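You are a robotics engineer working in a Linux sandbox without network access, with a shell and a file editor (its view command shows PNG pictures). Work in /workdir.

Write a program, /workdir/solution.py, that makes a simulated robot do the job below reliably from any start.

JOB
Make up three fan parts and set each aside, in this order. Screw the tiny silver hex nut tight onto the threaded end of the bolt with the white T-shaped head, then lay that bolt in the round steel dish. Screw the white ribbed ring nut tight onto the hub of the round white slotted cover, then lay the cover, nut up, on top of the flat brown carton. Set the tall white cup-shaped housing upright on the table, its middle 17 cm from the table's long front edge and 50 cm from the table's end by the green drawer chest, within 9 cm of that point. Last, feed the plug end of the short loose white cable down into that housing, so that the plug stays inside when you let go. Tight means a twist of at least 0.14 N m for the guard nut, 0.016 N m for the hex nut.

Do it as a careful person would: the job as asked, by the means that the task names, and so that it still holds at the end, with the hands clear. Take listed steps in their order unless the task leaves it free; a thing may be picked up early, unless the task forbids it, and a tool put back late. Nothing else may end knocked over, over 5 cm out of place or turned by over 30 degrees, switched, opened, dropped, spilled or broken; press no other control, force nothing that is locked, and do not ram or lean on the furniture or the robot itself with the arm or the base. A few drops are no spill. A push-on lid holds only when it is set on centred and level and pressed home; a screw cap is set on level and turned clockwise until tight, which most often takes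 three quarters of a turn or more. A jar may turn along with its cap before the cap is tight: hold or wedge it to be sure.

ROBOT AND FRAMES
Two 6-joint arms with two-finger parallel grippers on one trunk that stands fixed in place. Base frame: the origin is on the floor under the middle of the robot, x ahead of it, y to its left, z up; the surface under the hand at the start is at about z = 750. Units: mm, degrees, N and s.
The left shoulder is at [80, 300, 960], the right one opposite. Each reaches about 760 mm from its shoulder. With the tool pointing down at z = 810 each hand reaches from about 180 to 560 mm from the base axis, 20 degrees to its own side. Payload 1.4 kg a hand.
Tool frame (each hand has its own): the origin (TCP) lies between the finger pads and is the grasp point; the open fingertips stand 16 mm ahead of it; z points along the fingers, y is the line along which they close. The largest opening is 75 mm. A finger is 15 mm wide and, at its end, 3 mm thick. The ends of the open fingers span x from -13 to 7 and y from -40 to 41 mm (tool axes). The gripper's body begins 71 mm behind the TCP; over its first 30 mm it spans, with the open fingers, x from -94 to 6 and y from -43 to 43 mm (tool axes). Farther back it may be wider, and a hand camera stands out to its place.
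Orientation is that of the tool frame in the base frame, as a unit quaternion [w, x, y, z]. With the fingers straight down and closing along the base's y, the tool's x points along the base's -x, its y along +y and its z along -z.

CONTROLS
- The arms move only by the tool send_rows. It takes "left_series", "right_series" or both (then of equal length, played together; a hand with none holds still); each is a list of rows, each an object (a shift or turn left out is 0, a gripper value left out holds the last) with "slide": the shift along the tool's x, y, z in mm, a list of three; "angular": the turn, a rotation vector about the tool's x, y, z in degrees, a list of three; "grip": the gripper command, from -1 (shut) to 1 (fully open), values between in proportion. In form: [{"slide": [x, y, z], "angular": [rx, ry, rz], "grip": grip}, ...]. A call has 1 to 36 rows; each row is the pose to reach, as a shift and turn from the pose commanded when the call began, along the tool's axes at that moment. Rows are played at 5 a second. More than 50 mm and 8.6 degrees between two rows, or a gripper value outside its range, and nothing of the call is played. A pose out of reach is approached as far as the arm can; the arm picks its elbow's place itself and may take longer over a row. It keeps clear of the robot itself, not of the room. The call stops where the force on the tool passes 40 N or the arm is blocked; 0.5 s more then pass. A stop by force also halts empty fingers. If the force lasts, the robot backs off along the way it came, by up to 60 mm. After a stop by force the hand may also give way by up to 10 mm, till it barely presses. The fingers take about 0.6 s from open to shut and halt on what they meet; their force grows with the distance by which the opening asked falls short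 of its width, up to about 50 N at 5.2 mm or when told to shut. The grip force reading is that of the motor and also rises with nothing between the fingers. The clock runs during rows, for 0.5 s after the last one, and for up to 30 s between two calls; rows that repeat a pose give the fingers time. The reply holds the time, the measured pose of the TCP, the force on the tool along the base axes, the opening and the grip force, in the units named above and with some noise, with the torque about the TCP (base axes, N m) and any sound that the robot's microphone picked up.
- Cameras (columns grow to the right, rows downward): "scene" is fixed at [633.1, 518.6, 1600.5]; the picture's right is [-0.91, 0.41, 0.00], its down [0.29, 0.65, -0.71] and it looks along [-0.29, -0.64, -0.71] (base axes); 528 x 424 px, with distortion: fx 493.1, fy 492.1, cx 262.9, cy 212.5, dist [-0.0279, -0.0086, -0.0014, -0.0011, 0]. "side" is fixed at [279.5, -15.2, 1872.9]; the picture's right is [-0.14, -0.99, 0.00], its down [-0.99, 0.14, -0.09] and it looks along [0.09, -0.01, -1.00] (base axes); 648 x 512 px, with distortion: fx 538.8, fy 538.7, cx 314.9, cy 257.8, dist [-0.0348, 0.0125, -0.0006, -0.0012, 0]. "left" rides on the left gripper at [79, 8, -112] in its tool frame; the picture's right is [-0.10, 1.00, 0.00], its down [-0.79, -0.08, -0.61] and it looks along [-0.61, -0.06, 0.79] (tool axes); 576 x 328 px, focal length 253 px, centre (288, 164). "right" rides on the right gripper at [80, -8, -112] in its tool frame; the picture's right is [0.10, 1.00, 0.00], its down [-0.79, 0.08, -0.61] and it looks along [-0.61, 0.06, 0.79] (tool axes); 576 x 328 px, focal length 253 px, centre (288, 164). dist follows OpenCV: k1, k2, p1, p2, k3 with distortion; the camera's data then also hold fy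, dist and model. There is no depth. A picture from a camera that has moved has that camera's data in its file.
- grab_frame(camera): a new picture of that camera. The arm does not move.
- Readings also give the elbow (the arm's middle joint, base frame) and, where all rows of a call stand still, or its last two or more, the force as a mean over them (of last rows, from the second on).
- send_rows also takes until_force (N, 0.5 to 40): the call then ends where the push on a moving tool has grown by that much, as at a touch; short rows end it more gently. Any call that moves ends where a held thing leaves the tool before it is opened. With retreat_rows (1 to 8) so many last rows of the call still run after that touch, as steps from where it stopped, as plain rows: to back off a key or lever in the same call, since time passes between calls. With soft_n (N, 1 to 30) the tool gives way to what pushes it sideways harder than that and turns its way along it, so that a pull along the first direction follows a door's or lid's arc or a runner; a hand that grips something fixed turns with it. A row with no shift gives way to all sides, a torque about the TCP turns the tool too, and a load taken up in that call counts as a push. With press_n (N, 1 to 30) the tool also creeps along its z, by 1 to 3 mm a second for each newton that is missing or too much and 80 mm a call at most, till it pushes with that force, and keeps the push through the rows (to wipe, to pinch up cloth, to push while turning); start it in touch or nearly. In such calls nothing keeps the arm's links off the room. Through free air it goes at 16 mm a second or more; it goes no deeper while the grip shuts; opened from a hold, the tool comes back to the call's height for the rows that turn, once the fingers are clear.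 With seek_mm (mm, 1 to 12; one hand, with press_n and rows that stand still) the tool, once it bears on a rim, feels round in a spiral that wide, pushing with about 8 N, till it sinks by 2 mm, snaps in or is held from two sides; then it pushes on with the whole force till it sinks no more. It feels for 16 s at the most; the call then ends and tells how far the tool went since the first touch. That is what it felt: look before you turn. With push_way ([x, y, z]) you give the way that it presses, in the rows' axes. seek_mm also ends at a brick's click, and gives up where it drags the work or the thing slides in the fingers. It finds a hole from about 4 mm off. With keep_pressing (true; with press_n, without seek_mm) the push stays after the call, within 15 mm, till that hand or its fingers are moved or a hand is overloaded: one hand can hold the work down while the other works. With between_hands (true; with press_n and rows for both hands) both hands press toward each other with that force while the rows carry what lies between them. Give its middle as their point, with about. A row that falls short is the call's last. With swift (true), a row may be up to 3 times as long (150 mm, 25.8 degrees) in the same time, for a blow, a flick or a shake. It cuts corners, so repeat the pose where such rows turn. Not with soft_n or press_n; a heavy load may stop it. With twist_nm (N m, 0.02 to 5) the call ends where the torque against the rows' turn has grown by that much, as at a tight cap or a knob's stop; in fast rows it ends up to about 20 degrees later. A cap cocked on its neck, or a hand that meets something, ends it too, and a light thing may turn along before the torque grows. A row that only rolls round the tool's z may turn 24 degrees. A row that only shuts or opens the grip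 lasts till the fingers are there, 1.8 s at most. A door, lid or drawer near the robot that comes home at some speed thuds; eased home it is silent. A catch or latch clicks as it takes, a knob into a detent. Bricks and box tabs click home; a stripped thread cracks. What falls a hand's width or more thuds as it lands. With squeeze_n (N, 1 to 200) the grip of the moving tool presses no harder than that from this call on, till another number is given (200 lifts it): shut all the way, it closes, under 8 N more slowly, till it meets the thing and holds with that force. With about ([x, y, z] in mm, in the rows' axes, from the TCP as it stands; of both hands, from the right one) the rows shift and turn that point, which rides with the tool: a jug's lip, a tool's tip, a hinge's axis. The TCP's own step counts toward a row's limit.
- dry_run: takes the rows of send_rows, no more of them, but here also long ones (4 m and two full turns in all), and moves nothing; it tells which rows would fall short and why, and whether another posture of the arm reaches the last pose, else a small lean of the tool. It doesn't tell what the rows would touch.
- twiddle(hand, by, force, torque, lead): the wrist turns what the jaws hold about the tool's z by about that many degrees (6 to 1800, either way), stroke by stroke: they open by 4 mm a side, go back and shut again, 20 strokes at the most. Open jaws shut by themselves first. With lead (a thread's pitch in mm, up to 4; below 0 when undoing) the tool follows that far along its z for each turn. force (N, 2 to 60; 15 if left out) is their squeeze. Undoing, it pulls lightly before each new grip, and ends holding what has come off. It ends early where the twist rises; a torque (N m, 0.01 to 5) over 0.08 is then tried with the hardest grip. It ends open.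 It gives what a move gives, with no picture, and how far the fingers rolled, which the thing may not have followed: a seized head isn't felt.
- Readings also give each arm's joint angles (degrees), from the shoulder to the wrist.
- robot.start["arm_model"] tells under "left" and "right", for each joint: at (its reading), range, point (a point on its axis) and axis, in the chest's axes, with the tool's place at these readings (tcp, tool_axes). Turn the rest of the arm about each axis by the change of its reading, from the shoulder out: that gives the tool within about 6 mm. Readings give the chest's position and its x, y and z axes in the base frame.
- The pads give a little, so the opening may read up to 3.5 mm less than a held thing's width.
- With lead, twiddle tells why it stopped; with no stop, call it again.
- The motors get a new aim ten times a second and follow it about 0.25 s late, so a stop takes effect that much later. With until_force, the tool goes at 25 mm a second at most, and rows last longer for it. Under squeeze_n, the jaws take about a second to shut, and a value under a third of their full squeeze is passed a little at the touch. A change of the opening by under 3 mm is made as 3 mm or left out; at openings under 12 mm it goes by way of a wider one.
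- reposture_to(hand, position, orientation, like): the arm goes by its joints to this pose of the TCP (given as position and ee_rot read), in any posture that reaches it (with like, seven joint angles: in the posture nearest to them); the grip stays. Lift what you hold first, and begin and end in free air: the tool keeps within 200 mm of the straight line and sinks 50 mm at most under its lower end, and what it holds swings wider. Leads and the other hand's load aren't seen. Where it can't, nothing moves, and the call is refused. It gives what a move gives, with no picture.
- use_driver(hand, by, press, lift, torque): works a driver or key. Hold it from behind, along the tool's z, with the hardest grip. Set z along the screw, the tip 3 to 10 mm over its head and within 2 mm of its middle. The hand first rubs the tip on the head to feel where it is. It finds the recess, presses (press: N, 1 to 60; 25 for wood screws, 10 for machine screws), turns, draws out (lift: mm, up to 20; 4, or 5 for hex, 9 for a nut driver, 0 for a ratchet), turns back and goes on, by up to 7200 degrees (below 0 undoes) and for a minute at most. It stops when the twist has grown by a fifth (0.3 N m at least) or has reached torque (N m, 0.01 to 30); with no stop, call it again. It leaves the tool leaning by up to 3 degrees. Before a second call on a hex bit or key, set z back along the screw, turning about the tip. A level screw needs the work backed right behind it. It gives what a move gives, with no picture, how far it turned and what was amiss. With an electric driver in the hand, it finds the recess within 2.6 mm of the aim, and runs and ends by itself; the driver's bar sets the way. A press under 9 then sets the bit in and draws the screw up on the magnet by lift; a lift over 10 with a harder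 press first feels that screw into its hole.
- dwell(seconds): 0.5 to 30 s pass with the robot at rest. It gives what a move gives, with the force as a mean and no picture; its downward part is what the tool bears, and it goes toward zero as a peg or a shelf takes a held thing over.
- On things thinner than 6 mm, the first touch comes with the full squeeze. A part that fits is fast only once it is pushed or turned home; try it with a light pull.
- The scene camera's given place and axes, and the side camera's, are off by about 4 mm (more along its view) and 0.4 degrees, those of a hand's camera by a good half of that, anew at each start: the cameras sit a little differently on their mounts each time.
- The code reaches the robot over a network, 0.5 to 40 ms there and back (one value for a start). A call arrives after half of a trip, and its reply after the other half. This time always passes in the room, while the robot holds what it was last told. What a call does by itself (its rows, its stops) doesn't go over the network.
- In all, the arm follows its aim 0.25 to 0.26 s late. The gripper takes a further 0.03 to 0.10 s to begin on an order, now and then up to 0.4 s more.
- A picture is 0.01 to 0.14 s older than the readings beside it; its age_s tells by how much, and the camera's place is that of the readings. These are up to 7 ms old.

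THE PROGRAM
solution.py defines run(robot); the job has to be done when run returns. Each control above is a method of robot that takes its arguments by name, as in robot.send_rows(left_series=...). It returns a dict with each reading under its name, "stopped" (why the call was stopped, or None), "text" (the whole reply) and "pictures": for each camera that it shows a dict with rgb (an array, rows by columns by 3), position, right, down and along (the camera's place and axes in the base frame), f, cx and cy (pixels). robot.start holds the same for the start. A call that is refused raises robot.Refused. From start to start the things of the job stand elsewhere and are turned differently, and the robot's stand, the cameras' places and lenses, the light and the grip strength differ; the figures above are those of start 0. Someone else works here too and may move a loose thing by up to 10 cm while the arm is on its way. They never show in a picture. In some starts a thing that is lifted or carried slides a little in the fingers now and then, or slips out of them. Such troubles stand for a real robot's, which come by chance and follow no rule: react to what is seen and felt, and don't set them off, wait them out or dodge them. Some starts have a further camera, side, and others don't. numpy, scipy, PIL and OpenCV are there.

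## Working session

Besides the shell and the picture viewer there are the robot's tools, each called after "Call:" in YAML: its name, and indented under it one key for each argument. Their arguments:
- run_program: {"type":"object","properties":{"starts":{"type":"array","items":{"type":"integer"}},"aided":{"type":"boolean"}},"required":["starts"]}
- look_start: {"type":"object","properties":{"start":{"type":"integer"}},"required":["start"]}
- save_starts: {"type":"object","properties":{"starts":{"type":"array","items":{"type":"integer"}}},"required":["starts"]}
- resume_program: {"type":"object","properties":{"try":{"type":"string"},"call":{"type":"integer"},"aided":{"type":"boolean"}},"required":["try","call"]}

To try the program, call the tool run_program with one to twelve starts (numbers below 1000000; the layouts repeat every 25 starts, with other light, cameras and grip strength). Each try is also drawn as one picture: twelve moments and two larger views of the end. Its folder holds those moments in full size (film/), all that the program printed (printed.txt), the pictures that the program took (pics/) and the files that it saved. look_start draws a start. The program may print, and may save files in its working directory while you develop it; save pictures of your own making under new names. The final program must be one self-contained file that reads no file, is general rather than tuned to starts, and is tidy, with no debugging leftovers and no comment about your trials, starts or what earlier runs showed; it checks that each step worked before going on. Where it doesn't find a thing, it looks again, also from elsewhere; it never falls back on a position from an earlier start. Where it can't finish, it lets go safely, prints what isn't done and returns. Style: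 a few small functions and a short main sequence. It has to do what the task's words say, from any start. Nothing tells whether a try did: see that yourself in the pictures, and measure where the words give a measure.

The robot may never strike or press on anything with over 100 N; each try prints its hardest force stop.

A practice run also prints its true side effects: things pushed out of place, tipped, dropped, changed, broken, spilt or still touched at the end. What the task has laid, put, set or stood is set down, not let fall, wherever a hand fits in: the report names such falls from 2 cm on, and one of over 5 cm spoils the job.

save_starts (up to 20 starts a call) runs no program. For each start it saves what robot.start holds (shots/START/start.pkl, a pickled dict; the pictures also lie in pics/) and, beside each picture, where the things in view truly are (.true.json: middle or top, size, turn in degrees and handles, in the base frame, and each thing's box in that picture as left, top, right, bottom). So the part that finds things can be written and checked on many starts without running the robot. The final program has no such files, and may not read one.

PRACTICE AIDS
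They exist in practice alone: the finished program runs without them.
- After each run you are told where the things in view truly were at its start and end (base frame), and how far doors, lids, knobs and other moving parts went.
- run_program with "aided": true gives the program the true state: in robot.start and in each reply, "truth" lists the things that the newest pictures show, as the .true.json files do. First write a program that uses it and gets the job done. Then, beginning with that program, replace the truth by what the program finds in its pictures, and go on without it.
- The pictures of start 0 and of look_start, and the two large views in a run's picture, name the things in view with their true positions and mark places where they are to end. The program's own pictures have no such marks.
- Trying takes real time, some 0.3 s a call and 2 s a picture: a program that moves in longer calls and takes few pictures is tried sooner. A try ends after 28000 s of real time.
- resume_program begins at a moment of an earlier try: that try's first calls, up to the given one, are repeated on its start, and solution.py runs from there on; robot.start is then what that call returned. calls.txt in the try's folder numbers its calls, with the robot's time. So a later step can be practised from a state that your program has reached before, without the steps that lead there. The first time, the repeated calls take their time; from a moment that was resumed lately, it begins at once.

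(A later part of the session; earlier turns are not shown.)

```bash
cd /workdir/dev; cat move.py
```

```text
# ---------------------------------------------------------------- the bench and the things on it

# x, y (for the left arm), z, yaw, lean ahead, lean aside
SURVEY = [(300, 300, 965, 0, 0, 0), (250, 330, 965, -85, 0, 0), (330, 130, 965, -90, 0, 10), (260, 110, 965, -10, 0, 0),
          (340, 160, 965, 60, 0, -10), (430, 140, 965, 10, 15, -15), (420, 330, 965, -80, 0, 20), (200, 150, 965, -40, 0, 10),
          (280, 200, 920, -25, 0, 35), (250, 130, 920, -40, 0, -35), (400, 60, 965, -120, 0, 50), (400, 60, 965, 45, 0, -50),
          (220, 100, 955, -60, -15, 0), (400, 200, 1040, -15, 25, 0)]


def park(arm):
    rest = pose([230, arm.side * 420, 965], downward(arm.side * 30))
    if norm(gap(rest, arm.tool)) > 25:
        arm.travel(rest)


def survey_views(arm, stations, picture):
    views = []
    for x, y, z, yaw, ahead, aside in stations:
        frame = pose([x, arm.side * y, z], downward(arm.side * yaw, ahead, arm.side * aside))
        if arm.solve(frame) is not None:
            arm.travel(frame)
            views.append(picture(arm))
    park(arm)
    return views


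class Bench:
    """The two arms, the table's edges, and the places where the things were last seen."""

    def __init__(self, robot):
        self.robot, self.places, self.front, self.end, self.cable = robot, {}, 0, None, np.zeros((0, 3))
        self.hex_turned = self.ring_turned = None  # degrees since the thread caught
        self.arms = self.left, self.right = Arm(self, "left"), Arm(self, "right")

    def survey(self):
        for arm in self.arms:
            arm.glide(shifted(arm.tool, 80 * UP))
            arm.travel(pose([480, arm.side * 300, 1000], downward(0, 60)))
            sight_fingers(arm)
            park(arm)
        views = survey_views(self.right, SURVEY, View) + survey_views(self.left, SURVEY, View)
        self.grain = calibrate(self.arms, views)
        self.front, self.end = table_corner(views)
        log('edges', self.front, self.end)  #DEV
        for kind in (BOLT, HEX_NUT, RING_NUT, COVER, DISH, HOUSING, CARTON, PLUG):
            place = find(kind, views)
            if place is not None:
                self.places[kind] = place
        if PLUG in self.places:
            self.cable = follow_cable(views, self.places[PLUG], self.front)

    def room(self, points):
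        """How far points are from the table and the things on it."""
        distances = [points[:, 2] - TABLE]
        for kind, place in self.places.items():
            above = points[:, 2] - (kind.bulk[3] + place[2, 3] - kind.height)
            distances.append(np.hypot(beside(kind, place, points), np.maximum(above, 0)))
        return np.min(distances, 0)

    def spots(self, kind, wish, margin=20):
        """Free places on the table for a thing, the nearest to a wished one first."""
        points = level_grid(wish[:2], 240, 20, kind.height).reshape(-1, 3)
        room = [beside(other, place, points) for other, place in self.places.items() if other is not kind]
        room += [points[:, 0] - self.front] + [norm((points - point)[:, :2], axis=1) for point in self.cable]
        points = points[np.min(room, 0) > kind.bulk[2] + margin]
        return points[np.argsort(norm(points[:, :2] - wish[:2], axis=1))]

    def place_of(self, kind):
        """Where a thing was last seen; if it is lost, the free arms search the whole table."""
        for arm in (self.right, self.left):
            if kind not in self.places and not arm.load:
                park(arm.other)
                self.notice(kind, survey_views(arm, SURVEY[:8] + SURVEY[-1:], located_view), *WORK_AREA)
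        if kind not in self.places:
            raise Trouble(f"the {kind.name} is not to be found")
        return self.places[kind]

    def notice(self, kind, views, centre, half=125):
        place = find(kind, views, centre, half)
        if place is not None:
            self.places[kind] = place
        return place is not None


def beside(kind, place, points):
    """How far points are from a thing, seen from above."""
    (x, y, _), (length, width, radius, _) = abs(apply(inverse(place), points)).T, kind.bulk
    return np.maximum(np.hypot(np.maximum(x - length, 0), np.maximum(y - width, 0)) - radius, 0)


def first_clear(arm, frames, heights=(0,), whole=False, least=6):
    """The first of these poses which the arm can take, at each height above it, without touching anything."""
    for frame in frames:
        postures = (arm.solve(shifted(frame, height * UP)) for height in heights)
        if all(angles is not None and arm.clearance(angles, whole) > least for angles in postures):
            return frame
    return None


def look_from(arm, point, swerve=0, distance=150):
    """A picture taken with the fingers pointing at a place."""
    frames = (pose(point, downward(arm.outward(pose(point)) + swerve, lean)) @ pose([0.27 * back, 0, -back])
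              for lean in range(-10, 71, 10) for back in (distance, distance + 60))
    frame = first_clear(arm, frames, whole=True, least=30)
    if frame is None:
        return []
    arm.travel(frame)
    return [located_view(arm)]


def look_at(arm, kind):
    """Look where a thing is now: from one side, from more sides, and at last all over the table."""
    bench, views = arm.bench, []
    point = bench.place_of(kind)[:3, 3]
    for swerve in (0, 45, -45):
        views += look_from(arm, point, swerve, 260 if kind is CARTON else 150)
        if views and bench.notice(kind, views, point):
            return bench.places[kind]
    del bench.places[kind]
    return bench.place_of(kind)


# ---------------------------------------------------------------- picking up and setting down

# height of the pads, opening before, least and most opening when held, step between the yaws that suit
Grip = namedtuple("Grip", "height opening least most step")
GRIPS = {BOLT: Grip(758, 52, 28, 36, 180), HEX_NUT: Grip(752, 26, 8, 12.5, 60), RING_NUT: Grip(759, 70, 38, 52, 22.5),
         COVER: Grip(779, 72, 20, 52, 15), HOUSING: Grip(878, 44, 1.0, 12, 10), PLUG: Grip(753, 32, 1.0, 14, 180)}
PAD = np.array([2.5, 0, 10])
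HOVER = 60
Load = namedtuple("Load", "kind held grasp bulk")


def grasps(arm, kind, place, lean):
    """Tool poses that grip a thing, the handiest first."""
    grip, yaw, outward = GRIPS[kind], bearing(place[:3, 0]), arm.outward(place)
    yaws = wrapped(np.arange(0, 360, grip.step) + yaw + 30 * (kind is HEX_NUT) - outward) + outward
    for way in sorted(yaws, key=lambda way: abs(way - outward))[:7]:
        point = np.r_[place[:2, 3], grip.height + place[2, 3] - kind.height]
        if kind is not HOUSING:
            yield pose(point, downward(way, lean)) @ pose(-PAD)
        for side in (90, -90) if kind is HOUSING else ():
            if 55 < abs(wrapped(way + side - yaw)) < 130:  # plain wall, away from the bulge and the notch
                yield pose(point + 58 * heading(way + side), downward(way, lean)) @ pose(-PAD)


def releases(arm, place, grasp, target):
    """Tool poses that set a thing, gripped so, down at a point."""
    for swerve in (0, 25, -25, 50, -50, 80, -80, 105, -105):
        spin = arm.outward(pose(target)) + swerve - bearing(-grasp[:3, 0])
        yield pose(target, turn([0, 0, spin])) @ pose(-place[:3, 3]) @ grasp


def upright_grasp(arm, kind, place):
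    """A grasp with the fingers straight down; a bolt's shank points away from the camera."""
    frames = (frame for frame in grasps(arm, kind, place, 0) if kind is not BOLT or frame[:3, 0] @ place[:3, 0] < 0)
    return first_clear(arm, frames, (HOVER, -8))


def land(arm, grasp, tolerance):
    """Come down onto a grasp; where the joints' friction leaves the hand beside it, do so again with an offset."""
    offset = -1.5 * heading(arm.outward(grasp))
    arm.glide(shifted(grasp, 15 * UP), 15)
    for _ in range(3):
        arm.settle(shifted(grasp, offset + 7 * UP), tolerance / 2, 2)
        arm.glide(shifted(grasp, offset - 5 * UP), 3)
        miss = gap(grasp, arm.tool)[:3]
        log('landed', miss)  #DEV
        if norm(miss[:2]) < tolerance:
            break
        offset = offset + miss * [0.7, 0.7, 0]


def approach(bench, kind, plan):
    """Hover over the pose that the plan gives for a thing's place, till a close look confirms that place.

    The plan returns an arm, a pose and whatever else; so does this, with the pose corrected."""
    for _ in range(6):
        before = bench.place_of(kind)
        arm, frame, *rest = plan(before)
        park(arm.other)
        arm.travel(shifted(frame, HOVER * UP), None if arm.load else 75)
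        if not bench.notice(kind, [located_view(arm)], before[:3, 3]):
            look_at(arm, kind)
            continue
        place = bench.places[kind]
        spin = wrapped(bearing(place[:3, 0]) - bearing(before[:3, 0])) if kind in (BOLT, PLUG) else 0
        if norm(place[:3, 3] - before[:3, 3]) < 10 and abs(spin) < 12:
            return arm, pose(place[:3, 3], turn([0, 0, spin])) @ pose(-before[:3, 3]) @ frame, *rest
        if kind is HOUSING:
            look_at(arm, kind)
    raise Trouble(f"the {kind.name} does not keep its place")


def pick_up(arm, kind, grasp):
    """Grip a thing, which the fingers centre between them, and lift it."""
    grip, place = GRIPS[kind], arm.bench.places[kind]
    arm.grip(grip.opening)
    land(arm, grasp, 2.5 if kind is HEX_NUT else 4)
    arm.grip(0, squeeze_n=200)
    log('holding', kind.name, arm.opening)  #DEV
    if not grip.least < arm.opening < grip.most:
        raise Trouble(f"the fingers missed the {kind.name}")
    held = inverse(arm.tool) @ place
    held[1, 3] *= kind is HOUSING
    outline = [np.r_[(place[:3, 3] + kind.bulk[2] * heading(way))[:2], z] for way in range(0, 360, 30) for z in (TABLE, kind.bulk[3])]
    arm.load = Load(kind, held, arm.tool, np.c_[apply(inverse(arm.tool), outline), np.zeros(len(outline))])
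    del arm.bench.places[kind]
    if kind is RING_NUT:
        held[0, 3] = seen_in_hand(arm, kind, [View(arm)])[0]
    arm.glide(shifted(grasp, HOVER * UP), 12)


def seen_in_hand(arm, kind, views):
    """Where pictures show the middle of a held thing, in the tool's axes."""
    for view in views:
        view.camera, view.clear = arm.load.grasp @ arm.mount, np.ones_like(view.clear)
    place = find(kind._replace(least=kind.least / 2), views, (arm.load.grasp @ arm.load.held)[:3, 3], 6 * kind.step + 2)
    if place is None:
        raise Trouble(f"the {kind.name} is not to be seen between the fingers")
    return apply(inverse(arm.load.grasp), place[:3, 3])


def lay_down(arm, release):
    """From above, lower what the hand holds until it rests, let go and lift the hand clear."""
    kind, rest = arm.load.kind, release @ arm.load.held
    arm.glide(shifted(release, 14 * UP), 12)
    arm.glide(shifted(release, -8 * UP), 3)
    log('set down', kind.name, gap(release, arm.tool), arm.force)  #DEV
    arm.glide(shifted(release, -2 * UP))
    arm.bench.places[kind], arm.load = pose(rest[:3, 3], turn([0, 0, bearing(rest[:3, 0])])), None
    arm.grip(min(arm.opening + 20, 75))
    arm.glide(shifted(release, HOVER * UP), 12)


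def set_down(arm, release):
    arm.travel(shifted(release, HOVER * UP))
    lay_down(arm, release)


def find_release(arm, place, grasp, targets, suits):
    frames = (frame for target in targets for frame in releases(arm, place, grasp, target))
    return first_clear(arm, (frame for frame in frames if suits(frame @ inverse(grasp) @ place)), (HOVER, -8))


def put_aside(arm, wish=None):
    """Set what the hand holds down on a free spot, by default near where it came from."""
    if arm.load:
        kind, held, grasp, _ = arm.load
        spots = arm.bench.spots(kind, grasp[:3, 3] if wish is None else wish)[:60:4]
        release = find_release(arm, grasp @ held, grasp, spots, lambda place: True)
        set_down(arm, grasp if release is None else release)


def move(bench, kind, targets, suits=lambda place: True):
    """Take a thing to one of the targets, with either hand, as upright as the reach allows."""
    def plan(place):
        arms = sorted((arm for arm in bench.arms if not arm.load), key=lambda arm: norm(place[:3, 3] - arm.points[0]))
        for lean, arm in product(range(0, 56 if kind is HOUSING else 36, 11), arms):
            grasp = first_clear(arm, grasps(arm, kind, place, lean), (HOVER, -8))
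            release = None if grasp is None else find_release(arm, place, grasp, targets, suits)
            if release is not None:
                return arm, grasp, release
        raise Unreachable(f"no arm can move the {kind.name} there")
    arm, grasp, release = approach(bench, kind, plan)
    pick_up(arm, kind, grasp)
    set_down(arm, shifted(release, (arm.load.grasp - grasp)[2, 3] * UP))
    return arm


def bring_near(arm, kind, suits):
    """Move a thing to the nearest free spot at which it suits this arm."""
    bench, place = arm.bench, arm.bench.place_of(kind)
    wish = arm.points[0] + min(norm(place[:2, 3] - arm.points[0, :2]), 400) * heading(arm.outward(place))
    handy = pose(axes=turn([0, 0, arm.outward(place)]))
    spots = (spot for spot in bench.spots(kind, wish) if suits(shifted(handy, spot)))
    move(bench, kind, list(islice(spots, 0, 12, 4)), suits)


def take(arm, kind):
    """Pick a thing up with the fingers straight down; bring it within reach first if need be."""
    def plan(place):
        grasp = upright_grasp(arm, kind, place)
        if grasp is None:
            raise Unreachable(f"the {kind.name} is out of the {arm.name} arm's reach")
        return arm, grasp
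    try:
        _, grasp = approach(arm.bench, kind, plan)
    except Unreachable:
        bring_near(arm, kind, lambda place: upright_grasp(arm, kind, place) is not None)
        _, grasp = approach(arm.bench, kind, plan)
    pick_up(arm, kind, grasp)
```

```bash
cd /workdir/dev; cat job.py; cat x2.py; cat build.py; cat wrap.py
```

```text
# ---------------------------------------------------------------- the hex nut and the bolt

SHANK = np.array([[36, 0, -8], [9, 0, -5.2]])  # its tip, and its root near the head, in the lying bolt's axes
NUT_PADS = np.array([2.5, 0, 11])              # where the nut's lower face is between the fingers while it is run down
FIRST_ROLL, LAST_ROLL = -80, 100


def axis_frame(arm, tip, root):
    """A frame at the tip of a thread, z into it, turned so that the arm can roll far both ways."""
    z, x = (root - tip) / norm(root - tip), -heading(arm.outward(pose(tip)))
    y = np.cross(z, x) / norm(np.cross(z, x))
    return pose(tip, np.c_[np.cross(y, z), y, z])


def on_axis(axis, point, height, roll):
    """The tool pose that puts one of its points on a thread's axis, at a height above the tip."""
    return axis @ pose([0, 0, -height], turn([0, 0, roll])) @ pose(-np.asarray(point))


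def can_roll(arm, axis, heights, least=12):
    frames = [on_axis(axis, NUT_PADS, height, roll) for height in heights for roll in range(FIRST_ROLL, LAST_ROLL + 1, 45)]
    return all(first_clear(arm, [frame], least=least) is not None for frame in frames)


def roll_about(arm, axis):
    return bearing(axis[:3, :3].T @ arm.aimed[:3, 0])


def roll_to(arm, axis, point, height, start, end, pace=8):
    rolls = np.linspace(start, end, int(abs(end - start) / pace) + 2)[1:]
    arm.play(arm.trace([on_axis(axis, point, height, roll) for roll in rolls]))


def present_bolt(bench):
    """Hold the bolt, shank up, where the right hand can work on it."""
    left, right = bench.arms
    for inward, y, z, lean in product((70, 40, 0), (-120, -150, -180), (870, 890), (80, 72)):
        point = np.array([bench.front + inward, y, z])
        frame = pose(point, downward(left.outward(pose(point)), lean))
        axis = axis_frame(right, *apply(frame @ left.load.held, SHANK))
        if first_clear(left, [frame], (0, -15), least=12) is not None and can_roll(right, axis, (40, -15)):
            log('station', point, lean)  #DEV
            left.travel(frame)
            return left.settle(frame, 5, 1)
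    raise Trouble("there is no room to put the nut on")


def sight_shank(bench, point):
    """Find the shank's axis from several sides, and the views that it took."""
    left, right = bench.arms
    ends, views = apply(left.tool @ left.load.held, SHANK), []
    for roll in (100, 50, -50, 0):
        right.travel(on_axis(axis_frame(right, *ends), point, 32, roll))
        views.append(View(right))
    pixels = np.array([shank_pixels(view, ends) for view in views])
    tip, root = (crossing(views, pixels[:, end], [1, 1, 1, 4]) for end in (0, 1))
    log('shank', tip - ends[0], norm(tip - root), np.degrees((root - tip) / norm(root - tip) - (ends[1] - ends[0]) / 27.1), [v.pixels(tip) - p[0] for v, p in zip(views, pixels)])  #DEV
    if norm(tip - ends[0]) > 20 or not 20 < norm(tip - root) < 36:
        raise Trouble("the bolt's shank is not where it should be")
    return inverse(left.tool) @ axis_frame(right, tip, root), views


def start_hex_nut(bench):
    """Set the nut on the shank, turn it back and then on, and pull to feel that it has caught."""
    left, right = bench.arms
    shank, views = sight_shank(bench, [2.5, 0, 16])
    nut = seen_in_hand(right, NUT_FACE, views) * [1, 0, 1] + [0, 0, 5]
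    axis = left.tool @ shank
    def apart():
        return -apply(inverse(left.tool @ shank) @ right.tool, nut)[2]
    right.settle(on_axis(axis, nut, 7, 0), 1.0)
    log('nut', nut, right.load.held[:3, 3], apply(inverse(left.tool @ shank) @ right.tool, nut))  #DEV
    right.glide(on_axis(axis, nut, -9, 0), 2.5)
    log('pressed', apply(inverse(left.tool @ shank) @ right.tool, nut), tr('hex nut'), tr('wing bolt'))  #DEV
    roll_to(right, axis, nut, -9, 0, FIRST_ROLL)
    roll_to(right, axis, nut, -9, FIRST_ROLL, LAST_ROLL)
    pressed = apart()
    log('turned', apply(inverse(left.tool @ shank) @ right.tool, nut), tr('hex nut'), tr('wing bolt'))  #DEV
    right.glide(on_axis(axis, nut, 14, LAST_ROLL), 3)
    log('pulled', apply(inverse(left.tool @ shank) @ right.tool, nut), tr('hex nut'), tr('wing bolt'))  #DEV
    if apart() - pressed > 5:
        right.glide(on_axis(axis, nut, 32, LAST_ROLL), 10)
        raise Trouble("the hex nut did not catch")
    right.glide(on_axis(axis, nut, -3, LAST_ROLL), 3)
    right.load, bench.hex_turned = None, 0
    return shank


def turn_hex_nut(bench, shank):
    """Give the nut half a turn. A tight nut stays behind, and its corners prise the fingers apart: returns if it did."""
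    left, right = bench.arms
    right.grip(28)
    axis, height = left.tool @ shank, -1 - min(bench.hex_turned / 360, 6)
    roll = roll_about(right, axis)
    right.play(right.line(on_axis(axis, NUT_PADS, 20, roll), 12))
    roll_to(right, axis, NUT_PADS, 20, roll, FIRST_ROLL)
    right.settle(on_axis(axis, NUT_PADS, 12, FIRST_ROLL), 2, 2)
    if bench.hex_turned % 720 == 0: View(right)  #DEV
    lowered = right.line(on_axis(axis, NUT_PADS, height, FIRST_ROLL), 5)
    right.play(lowered + right.wiggle(lowered[-1], 0.8, 4))
    right.grip(0, squeeze_n=25)
    log('regrip', bench.hex_turned, right.opening, apply(inverse(left.tool @ shank) @ right.tool, NUT_PADS), tr('hex nut'), tr('wing bolt'))  #DEV
    if not 7.5 < right.opening < 13:
        raise Trouble("the fingers missed the hex nut on the bolt")
    step, narrowest = 180 if bench.hex_turned < 1600 else 15, right.opening
    for roll in range(FIRST_ROLL, LAST_ROLL, step):
        roll_to(right, axis, NUT_PADS, height, roll, roll + step, 6)
        bench.hex_turned, narrowest = bench.hex_turned + step, min(narrowest, right.opening)
        if step < 180: log('    ', bench.hex_turned, right.opening, round(right.moment @ axis[:3, 2], 2), tr('hex nut'))  #DEV
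        if step < 180 and right.opening > narrowest + 0.5:
            return True
    return False


def fit_hex_nut(bench):
    left, right = bench.arms
    take(left, BOLT)
    if bench.hex_turned is None:
        take(right, HEX_NUT)
    park(right)
    present_bolt(bench)
    shank = start_hex_nut(bench) if bench.hex_turned is None else sight_shank(bench, NUT_PADS)[0]
    for _ in range(20):
        if turn_hex_nut(bench, shank) and turn_hex_nut(bench, shank):
            back_off(right)
            log('done', tr('hex nut'), tr('wing bolt'))  #DEV
            return
    raise Trouble("the hex nut does not get tight")


def back_off(arm):
    """Open the fingers and draw the hand back."""
    arm.grip(min(arm.opening + 22, 75))
    here = arm.aimed
    ways = [here @ pose([0, 0, -50]), shifted(here, 50 * UP), here @ pose([0, 0, -25]), here]
    arm.glide(next((frame for frame in ways if arm.solve(frame, arm.angles, 0.4) is not None), here), 12)


def bolt_in_dish(arm):
    dish = look_at(arm, DISH)
    log('contrast', contrast_in_dish(View(arm), dish))  #DEV
    return contrast_in_dish(View(arm), dish) > 0.45


def lay_bolt_in_dish(bench):
    left, right = bench.arms
    far = [norm(bench.place_of(DISH)[:2, 3] - arm.points[0, :2]) for arm in bench.arms]
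    arm = left if far[0] < max(670, far[1]) else right
    if not left.load and bolt_in_dish(arm):
        return
    if not arm.load:
        park(arm)
        put_aside(arm.other, np.array([bench.front + 60, -60]))
        take(arm, BOLT)
    lowest = np.vstack([apply(arm.load.held, list(product((-5, 7, 36), (0,), (-11, 1)))), [[7, 0, 16], [-2, 0, 16]]])
    def release(dish, lean, swerve):
        yaw = arm.outward(dish) + swerve
        axes = downward(yaw, lean)
        middle = axes @ apply(arm.load.held, [14, 0, -6]) + (6 + lean / 5) * heading(yaw)
        return pose(np.r_[(dish[:3, 3] - middle)[:2], TABLE + 9 - (lowest @ axes[2]).min()], axes)
    def plan(dish):
        frames = (release(dish, lean, swerve) for lean in range(0, 56, 5) for swerve in (0, 20, -20))
        frame = first_clear(arm, frames, (HOVER, -8), least=3)
        if frame is None:
            raise Unreachable("the dish is out of reach")
        return arm, frame
    lay_down(*approach(bench, DISH, plan))
    if not bolt_in_dish(arm):
        raise Trouble("the bolt is not to be seen in the dish")


# ---------------------------------------------------------------- the ring nut and the cover

def hub_axis(arm, cover):
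    tip = np.r_[cover[:2, 3], 780]
    return axis_frame(arm, tip, tip - UP)


def workable(arm, cover):
    return can_roll(arm, hub_axis(arm, cover), (50, 0)) and can_roll(arm, hub_axis(arm, cover), (-52,), -99)


def over_hub(arm, point, roll):
    """Hover over the cover with a point of the tool on the hub's axis. Returns that axis."""
    def plan(cover):
        if not workable(arm, cover):
            raise Unreachable("there is no room to turn the ring nut")
        return arm, on_axis(hub_axis(arm, cover), point, -12, roll)
    approach(arm.bench, COVER, plan)
    return hub_axis(arm, arm.bench.places[COVER])


def cover_below(view, axis):
    cover = find(COVER._replace(least=0.4), [view], axis[:3, 3], 30)
    if cover is None:
        raise Trouble("the cover is not under the hand")
    return cover


def start_ring_nut(bench):
    """Set the nut on the hub, give it half a turn, and lift it to see that the cover comes along."""
    arm = bench.right
    nut = apply(arm.load.held, [0, 0, TABLE - RING_NUT.height])
    axis = over_hub(arm, nut, FIRST_ROLL)
    def st(t): log(t, apply(inverse(axis) @ arm.tool, nut), arm.force, round(arm.moment[2], 2), tr('guard nut'), tr('front cover'))  #DEV
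    arm.settle(on_axis(axis, nut, 8, FIRST_ROLL), 1.2)
    st('above')  #DEV
    arm.settle(on_axis(axis, nut, -7, FIRST_ROLL), tries=1)
    st('on')  #DEV
    arm.glide(on_axis(axis, nut, -16, FIRST_ROLL), 4)
    roll_to(arm, axis, nut, -16, FIRST_ROLL, LAST_ROLL)
    st('turned')  #DEV
    arm.glide(on_axis(axis, nut, -5, LAST_ROLL), 6)
    resting = View(arm)
    arm.glide(on_axis(axis, nut, 22, LAST_ROLL), 6)
    lifted = View(arm)
    st('lifted')  #DEV
    lifted.camera = resting.camera
    if norm(gap(cover_below(resting, axis), cover_below(lifted, axis))) > 4:
        arm.glide(on_axis(axis, nut, 45, LAST_ROLL), 10)
        raise Trouble("the ring nut did not catch")
    arm.glide(on_axis(axis, nut, -10, LAST_ROLL), 4)
    arm.load, bench.ring_turned = None, 0


def press_down(arm, axis, height, force):
    """Push on the gripped nut with about this force. Returns the height that it took to aim at."""
    idle = arm.force[2]
    for depth in range(14, 50, 5):
        arm.glide(on_axis(axis, PAD, height - depth, FIRST_ROLL), 5)
        if arm.force[2] - idle > force:
            break
    return height - depth


def run_ring_nut_down(bench):
    """Turn the nut on by half turns, pressing so that the table holds the cover, until the twist is well over tight."""
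    arm = bench.right
    for _ in range(10):
        arm.grip(72)
        axis, height = hub_axis(arm, bench.places[COVER]), 4 - min(bench.ring_turned / 120, 5)
        roll_to(arm, axis, PAD, height + 4, LAST_ROLL, FIRST_ROLL - 8)
        roll_to(arm, axis, PAD, height + 4, FIRST_ROLL - 8, FIRST_ROLL)
        idle = arm.moment[2]
        bench.places[COVER] = cover_below(View(arm), axis)
        axis = hub_axis(arm, bench.places[COVER])
        arm.settle(on_axis(axis, PAD, height, FIRST_ROLL), tries=1)
        arm.grip(0, squeeze_n=200)
        log('regrip', bench.ring_turned, arm.opening, idle, apply(inverse(axis) @ arm.tool, PAD), tr('guard nut'), tr('front cover'))  #DEV
        if not 38 < arm.opening < 52:
            raise Trouble("the fingers missed the ring nut on the hub")
        pressed, twists = press_down(arm, axis, height, 11 if bench.ring_turned < 500 else 18), [0]
        for roll in range(FIRST_ROLL, LAST_ROLL, 30):
            roll_to(arm, axis, PAD, pressed, roll, roll + 30)
            bench.ring_turned += 30
            twists.append(arm.moment[2] - idle)
            log('   ', bench.ring_turned, round(twists[-1], 2), pressed, arm.force, tr('guard nut'), tr('front cover'))  #DEV
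            if bench.ring_turned > 640 and min(twists[-2:]) > 0.2:
                return arm.glide(on_axis(axis, PAD, height, roll + 30), 8)
        arm.glide(on_axis(axis, PAD, height, LAST_ROLL), 8)
    raise Trouble("the ring nut does not get tight")


def fit_ring_nut(bench):
    arm = bench.right
    park(bench.left)
    look_at(arm, HOUSING)
    if not workable(arm, look_at(arm, COVER)):
        bring_near(arm, COVER, lambda cover: workable(arm, cover))
    if bench.ring_turned is None:
        take(arm, RING_NUT)
        start_ring_nut(bench)
    else:
        arm.glide(on_axis(over_hub(arm, PAD, LAST_ROLL), PAD, 8, LAST_ROLL), 10)
    run_ring_nut_down(bench)
    back_off(arm)


def lay_cover_on_carton(bench):
    park(bench.right)
    carton = look_at(bench.left, CARTON)
    targets = [apply(carton, [x, 0, COVER.height - TABLE]) for x in (0, -30, 30, -55, 55)]
    try:
        arm = move(bench, COVER, targets)
    except Unreachable:
        move(bench, COVER, bench.spots(COVER, np.array([bench.front + 90, 0]))[:12:4])
        arm = move(bench, COVER, targets)
    views = look_from(arm, bench.places[COVER][:3, 3])
    cover = find(COVER._replace(height=targets[0][2]), views, targets[0], 120)
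    if cover is None or beside(CARTON, carton, cover[None, :3, 3] + [[0, 30, 0], [0, -30, 0]]).max() > 0:
        bench.places[COVER][2, 3] = COVER.height
        raise Trouble("the cover is not on the carton")


# ---------------------------------------------------------------- the housing and the cable

def stand_housing(bench):
    goal = np.array([bench.front + 170, bench.end - 500])
    park(bench.left)
    look_at(bench.right, HOUSING)
    spots = [spot for spot in bench.spots(HOUSING, goal, 8) if norm(spot[:2] - goal) < 62]
    arm = move(bench, HOUSING, spots[::3] or [np.r_[goal, HOUSING.height]])
    if norm(look_at(arm, HOUSING)[:2, 3] - goal) > 75:
        raise Trouble("the housing does not stand at its place")


CABLE_DROP = 190  # the most that the plug hangs below the fingers


def look_along_cable(arm):
    bench = arm.bench
    plug = look_at(arm, PLUG)
    views = [view for swerve in (0, -50) for view in look_from(arm, apply(plug, [80, 0, 0]), swerve, 200)]
    bench.cable = follow_cable(views, plug, bench.front) if views else np.zeros((0, 3))
    log('cable', len(bench.cable), bench.cable[-1:])  #DEV
    return np.vstack([apply(plug, [[0, 0, -2], [5, 0, -2], [10, 0, -2]]), bench.cable])


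def cable_grasps(arm, points, picks):
    """Poses that grip the cable at one of these points of it, each with the cable's own pose there."""
    for pick, about, lean in product(picks, (180, 0), (0, 12, 24)):
        yaw = bearing(points[min(pick + 2, len(points) - 1)] - points[max(pick - 2, 0)])
        place = pose(points[pick] + UP, turn([0, 0, yaw]))
        grasp = pose(place[:3, 3], downward(yaw + about, lean)) @ pose(-PAD)
        if first_clear(arm, [grasp], (HOVER, -8)) is not None:
            yield grasp, place


def grip_cable(arm, grasp, place):
    arm.travel(shifted(grasp, HOVER * UP), 32)
    located_view(arm)
    land(arm, grasp, 4)
    arm.grip(0, squeeze_n=200)
    log('holding cable', arm.opening)  #DEV
    if not GRIPS[PLUG].least < arm.opening < GRIPS[PLUG].most:
        raise Trouble("the fingers missed the cable")
    arm.load = Load(PLUG, inverse(arm.tool) @ place, arm.tool, np.zeros((1, 4)))
    del arm.bench.places[PLUG]
    arm.glide(shifted(grasp, HOVER * UP), 12)


def lay_cable_out(arm, points):
    """Draw the cable, by its plug end, onto the open table."""
    middle = np.array([arm.bench.front + 135, arm.bench.end - 790, TABLE + 3])
    for grasp, place in cable_grasps(arm, points, range(0, min(len(points), 16), 3)):
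        frames = (pose(middle - 80 * heading(way), turn([0, 0, way])) @ inverse(place) @ grasp for way in (90, -90, 60, -60, 0))
        release = first_clear(arm, frames, (HOVER, -8))
        if release is not None:
            grip_cable(arm, grasp, place)
            return set_down(arm, release)
    raise Unreachable("the cable is out of reach")


def take_cable(arm):
    """Grip the cable near its bare end."""
    for _ in range(3):
        points = look_along_cable(arm)
        for grasp, place in cable_grasps(arm, points, [len(points) - 6]) if len(points) > 34 else ():
            return grip_cable(arm, grasp, place)
        lay_cable_out(arm, points)
    raise Trouble("the cable's end is not to be reached")


def dangling(arm, point, lean, roll):
    """The hand's pose at a point, rolled so that its camera sees what hangs from the fingers."""
    return pose(point, downward(arm.outward(pose(point)), lean) @ turn([0, 0, roll]))


def hanging_plug(arm, frames):
    """Where the plug's tip hangs, in the tool's axes. The cable is what stays white while the table passes behind it."""
    shades = []
    for frame in frames:
        arm.travel(frame)
        arm.grip(0)
        view = View(arm)
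        shades.append(view.layers["white"] * view.clear)
    count, labels, stats, _ = cv2.connectedComponentsWithStats(np.uint8(cv2.dilate(np.min(shades, 0), np.ones((3, 3))) > 0.25))
    rows, columns = np.nonzero(labels == 1 + stats[1:, cv2.CC_STAT_AREA].argmax()) if count > 1 else ([], [])
    if len(rows) < 150:
        raise Trouble("the plug is not to be seen below the hand")
    lowest = (columns * view.camera[2, 0]).argmin()
    tip = meet_level(view.camera, view.rays([columns[lowest], rows[lowest]]), arm.tool[2, 3] - 145)
    log('plug tip', len(rows), (columns[lowest], rows[lowest]), tip, arm.tool[:3, 3], tr('cable plug'))  #DEV
    return apply(inverse(arm.tool), tip)


def feed_cable(bench):
    arm = bench.right
    park(bench.left)
    take_cable(arm)
    top, roll = np.r_[bench.places[HOUSING][:2, 3], HOUSING.bulk[3] + CABLE_DROP], np.copysign(90, arm.angles[5])
    farthest = top + 55 * heading(arm.outward(pose(top)))
    lean = next((lean for lean in range(28, 66, 6) if arm.solve(dangling(arm, farthest, lean, roll)) is not None), 66)
    stations = [(bench.front + x, bench.end - y, top[2]) for x, y in ((110, 790), (70, 750), (110, 700))]
    tip = hanging_plug(arm, [dangling(arm, station, lean, roll) for station in stations])
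    axes = dangling(arm, top, lean, roll)[:3, :3]
    offset = axes @ tip * [1, 1, 0]
    arm.glide(pose(top - offset, axes), 12)
    arm.grip(0)
    View(arm); arm.robot.grab_frame(camera='scene'); log('over', lean, top, tr('cable plug'), tr('motor cowl'))  #DEV
    arm.glide(pose(top - offset - 110 * UP, axes), 6)
    View(arm); log('in', tr('cable plug'))  #DEV
    lows = (pose(np.r_[(top - offset / 4)[:2], z], axes) for z in range(885, 940, 10))
    arm.glide(first_clear(arm, lows), 6)
    View(arm); log('low', arm.tool[:3, 3], arm.opening, tr('cable plug'))  #DEV
    arm.grip(30)
    arm.load = None
    arm.glide(pose(top - 100 * UP, axes), 10)
    View(arm); log('free', tr('cable plug'), tr('white cable'))  #DEV
    arm.glide(pose(top - 30 * UP, axes), 10)
    View(arm); arm.robot.grab_frame(camera='scene')  #DEV
    park(arm)


# ---------------------------------------------------------------- the job

def recover(bench):
    """After a mishap: note where a dropped thing may lie, set down what is still held and draw the hands back."""
    for arm in (bench.right, bench.left):
        if arm.load and arm.opening < GRIPS[arm.load.kind].least:
            kind, arm.load = arm.load.kind, None
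            bench.places[kind] = pose(np.r_[arm.tool[:2, 3], kind.height])
        if not arm.load:
            back_off(arm)
    for arm in sorted((bench.right, bench.left), key=lambda arm: arm.load is not None):
        put_aside(arm)
        park(arm)


def attempt(bench, step, tries=4):
    for _ in range(tries):
        try:
            step(bench)
            return True
        except (Trouble, bench.robot.Refused) as trouble:
            print(f"{step.__name__}: {trouble}")
            log('TROUBLE', step.__name__, trouble)  #DEV
        for _ in range(3):
            try:
                recover(bench)
                break
            except (Trouble, bench.robot.Refused) as trouble:
                print(f"recover: {trouble}")
                log('TROUBLE recover', trouble)  #DEV
    return False
def run(robot):
    b=Bench(robot);b.survey();n=layout();log('layout',n)
    if n==10:
        R=b.right
        try:R.glide(shifted(R.tool,[60,60,-30]),until_force=0.6)
        except Trouble as t:log('stop',t,R.tool[:3,3])
        for a in b.arms:
            g=pose([300,a.side*300,900],downward(0));a.travel(g);log('anchored',gap(g,a.tool),a.reply['text'][:200]);log(a.settle(g));park(a)
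    if n in(0,14,19,4):
        if attempt(b,fit_hex_nut,2):attempt(b,lay_bolt_in_dish,2)
        log(tr('hex nut'),tr('wing bolt'),tr('steel screw dish'))
    else:
        if COVER in b.places and norm(b.places[COVER][:2,3]-[b.front+170,b.end-500])<400:attempt(b,lay_cover_on_carton,2)
        move(b,RING_NUT,b.spots(RING_NUT,np.array([b.front+50,b.end-400]))[:12:4])
        if attempt(b,stand_housing,2):attempt(b,feed_cable,1)
import sys
# build.py part1,part2 [run upto]
parts=sys.argv[1].split(',')
rep=(f'/workdir/runs/{sys.argv[2]}/rec.pkl',int(sys.argv[3])) if len(sys.argv)>2 else ()
src='\n\n'.join(open(f'/workdir/dev/{p}.py').read() for p in parts)+f'\nREPLAY={rep!r}\n'+open('/workdir/dev/wrap.py').read()
open('/workdir/solution.py','w').write(src)

# ---- development wrapper: record / replay
import pickle, os, time, zlib, sys
np.set_printoptions(precision=2, suppress=True, linewidth=170)
class Rec:
    def __init__(s, robot, replay=None, upto=0):
        s.robot=robot; s.calls=[]; s.old=None; s.upto=upto; s.n=0
        s.Refused=getattr(robot,'Refused',Exception)
        if replay:
            s.start,s.old=pickle.load(open(replay,'rb'))
        else: s.start=robot.start
        s.last=s.start; s.truth={}
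    def __getattr__(s,name):
        def call(**kw):
            if s.old is not None and s.n<s.upto:
                n,k,d=s.old[s.n]
                assert n==name,('replay diverged',s.n,n,name)
            else:
                if s.robot is None: raise SystemExit('end of replay')
                d=getattr(s.robot,name)(**kw)
            s.n+=1; s.calls.append((name,kw,d))
            if 'time' in d: s.last=d
            for t in d.get('truth',[]) or []: s.truth[t['name']]=t
            return d
        return call
    def save(s): pickle.dump((s.start,s.calls),open('rec.pkl','wb'))
OUT=None; REC=None
def log(*a):
    print(f'[{REC.n} {REC.last["time"]:.0f}s]',*a,file=OUT,flush=True)
def tr(name):
    t=REC.truth.get(name)
    return None if t is None else (t.get('centre',t.get('top')),t.get('yaw'),t.get('tilt'))
COVERS=[[343.0, -184.0], [359.0, -120.0], [346.0, -174.0], [350.0, -72.0], [351.0, -208.0], [401.0, -139.0], [485.0, -273.0], [327.0, -238.0], [439.0, -122.0], [410.0, -181.0], [313.0, -215.0], [388.0, -142.0], [482.0, -225.0], [361.0, -186.0], [390.0, -73.0], [439.0, -209.0], [387.0, -105.0], [289.0, -118.0], [356.0, -192.0], [408.0, -130.0], [407.0, -111.0], [479.0, -155.0], [280.0, -222.0], [381.0, -221.0], [315.0, -144.0]]
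def layout():
    c=[t['centre'][:2] for t in REC.start['truth'] if t['name']=='front cover'][0];return int(norm(np.subtract(COVERS,c),axis=1).argmin())
_main=run
def run(robot):
    global OUT,REC
    OUT=open('out.txt','w') if robot is not None else sys.stdout
    REC=Rec(robot,*REPLAY)
    try: _main(REC)
    except Exception:
        import traceback;log(traceback.format_exc()[-1500:])
    finally:
        if robot is not None: REC.save()
```

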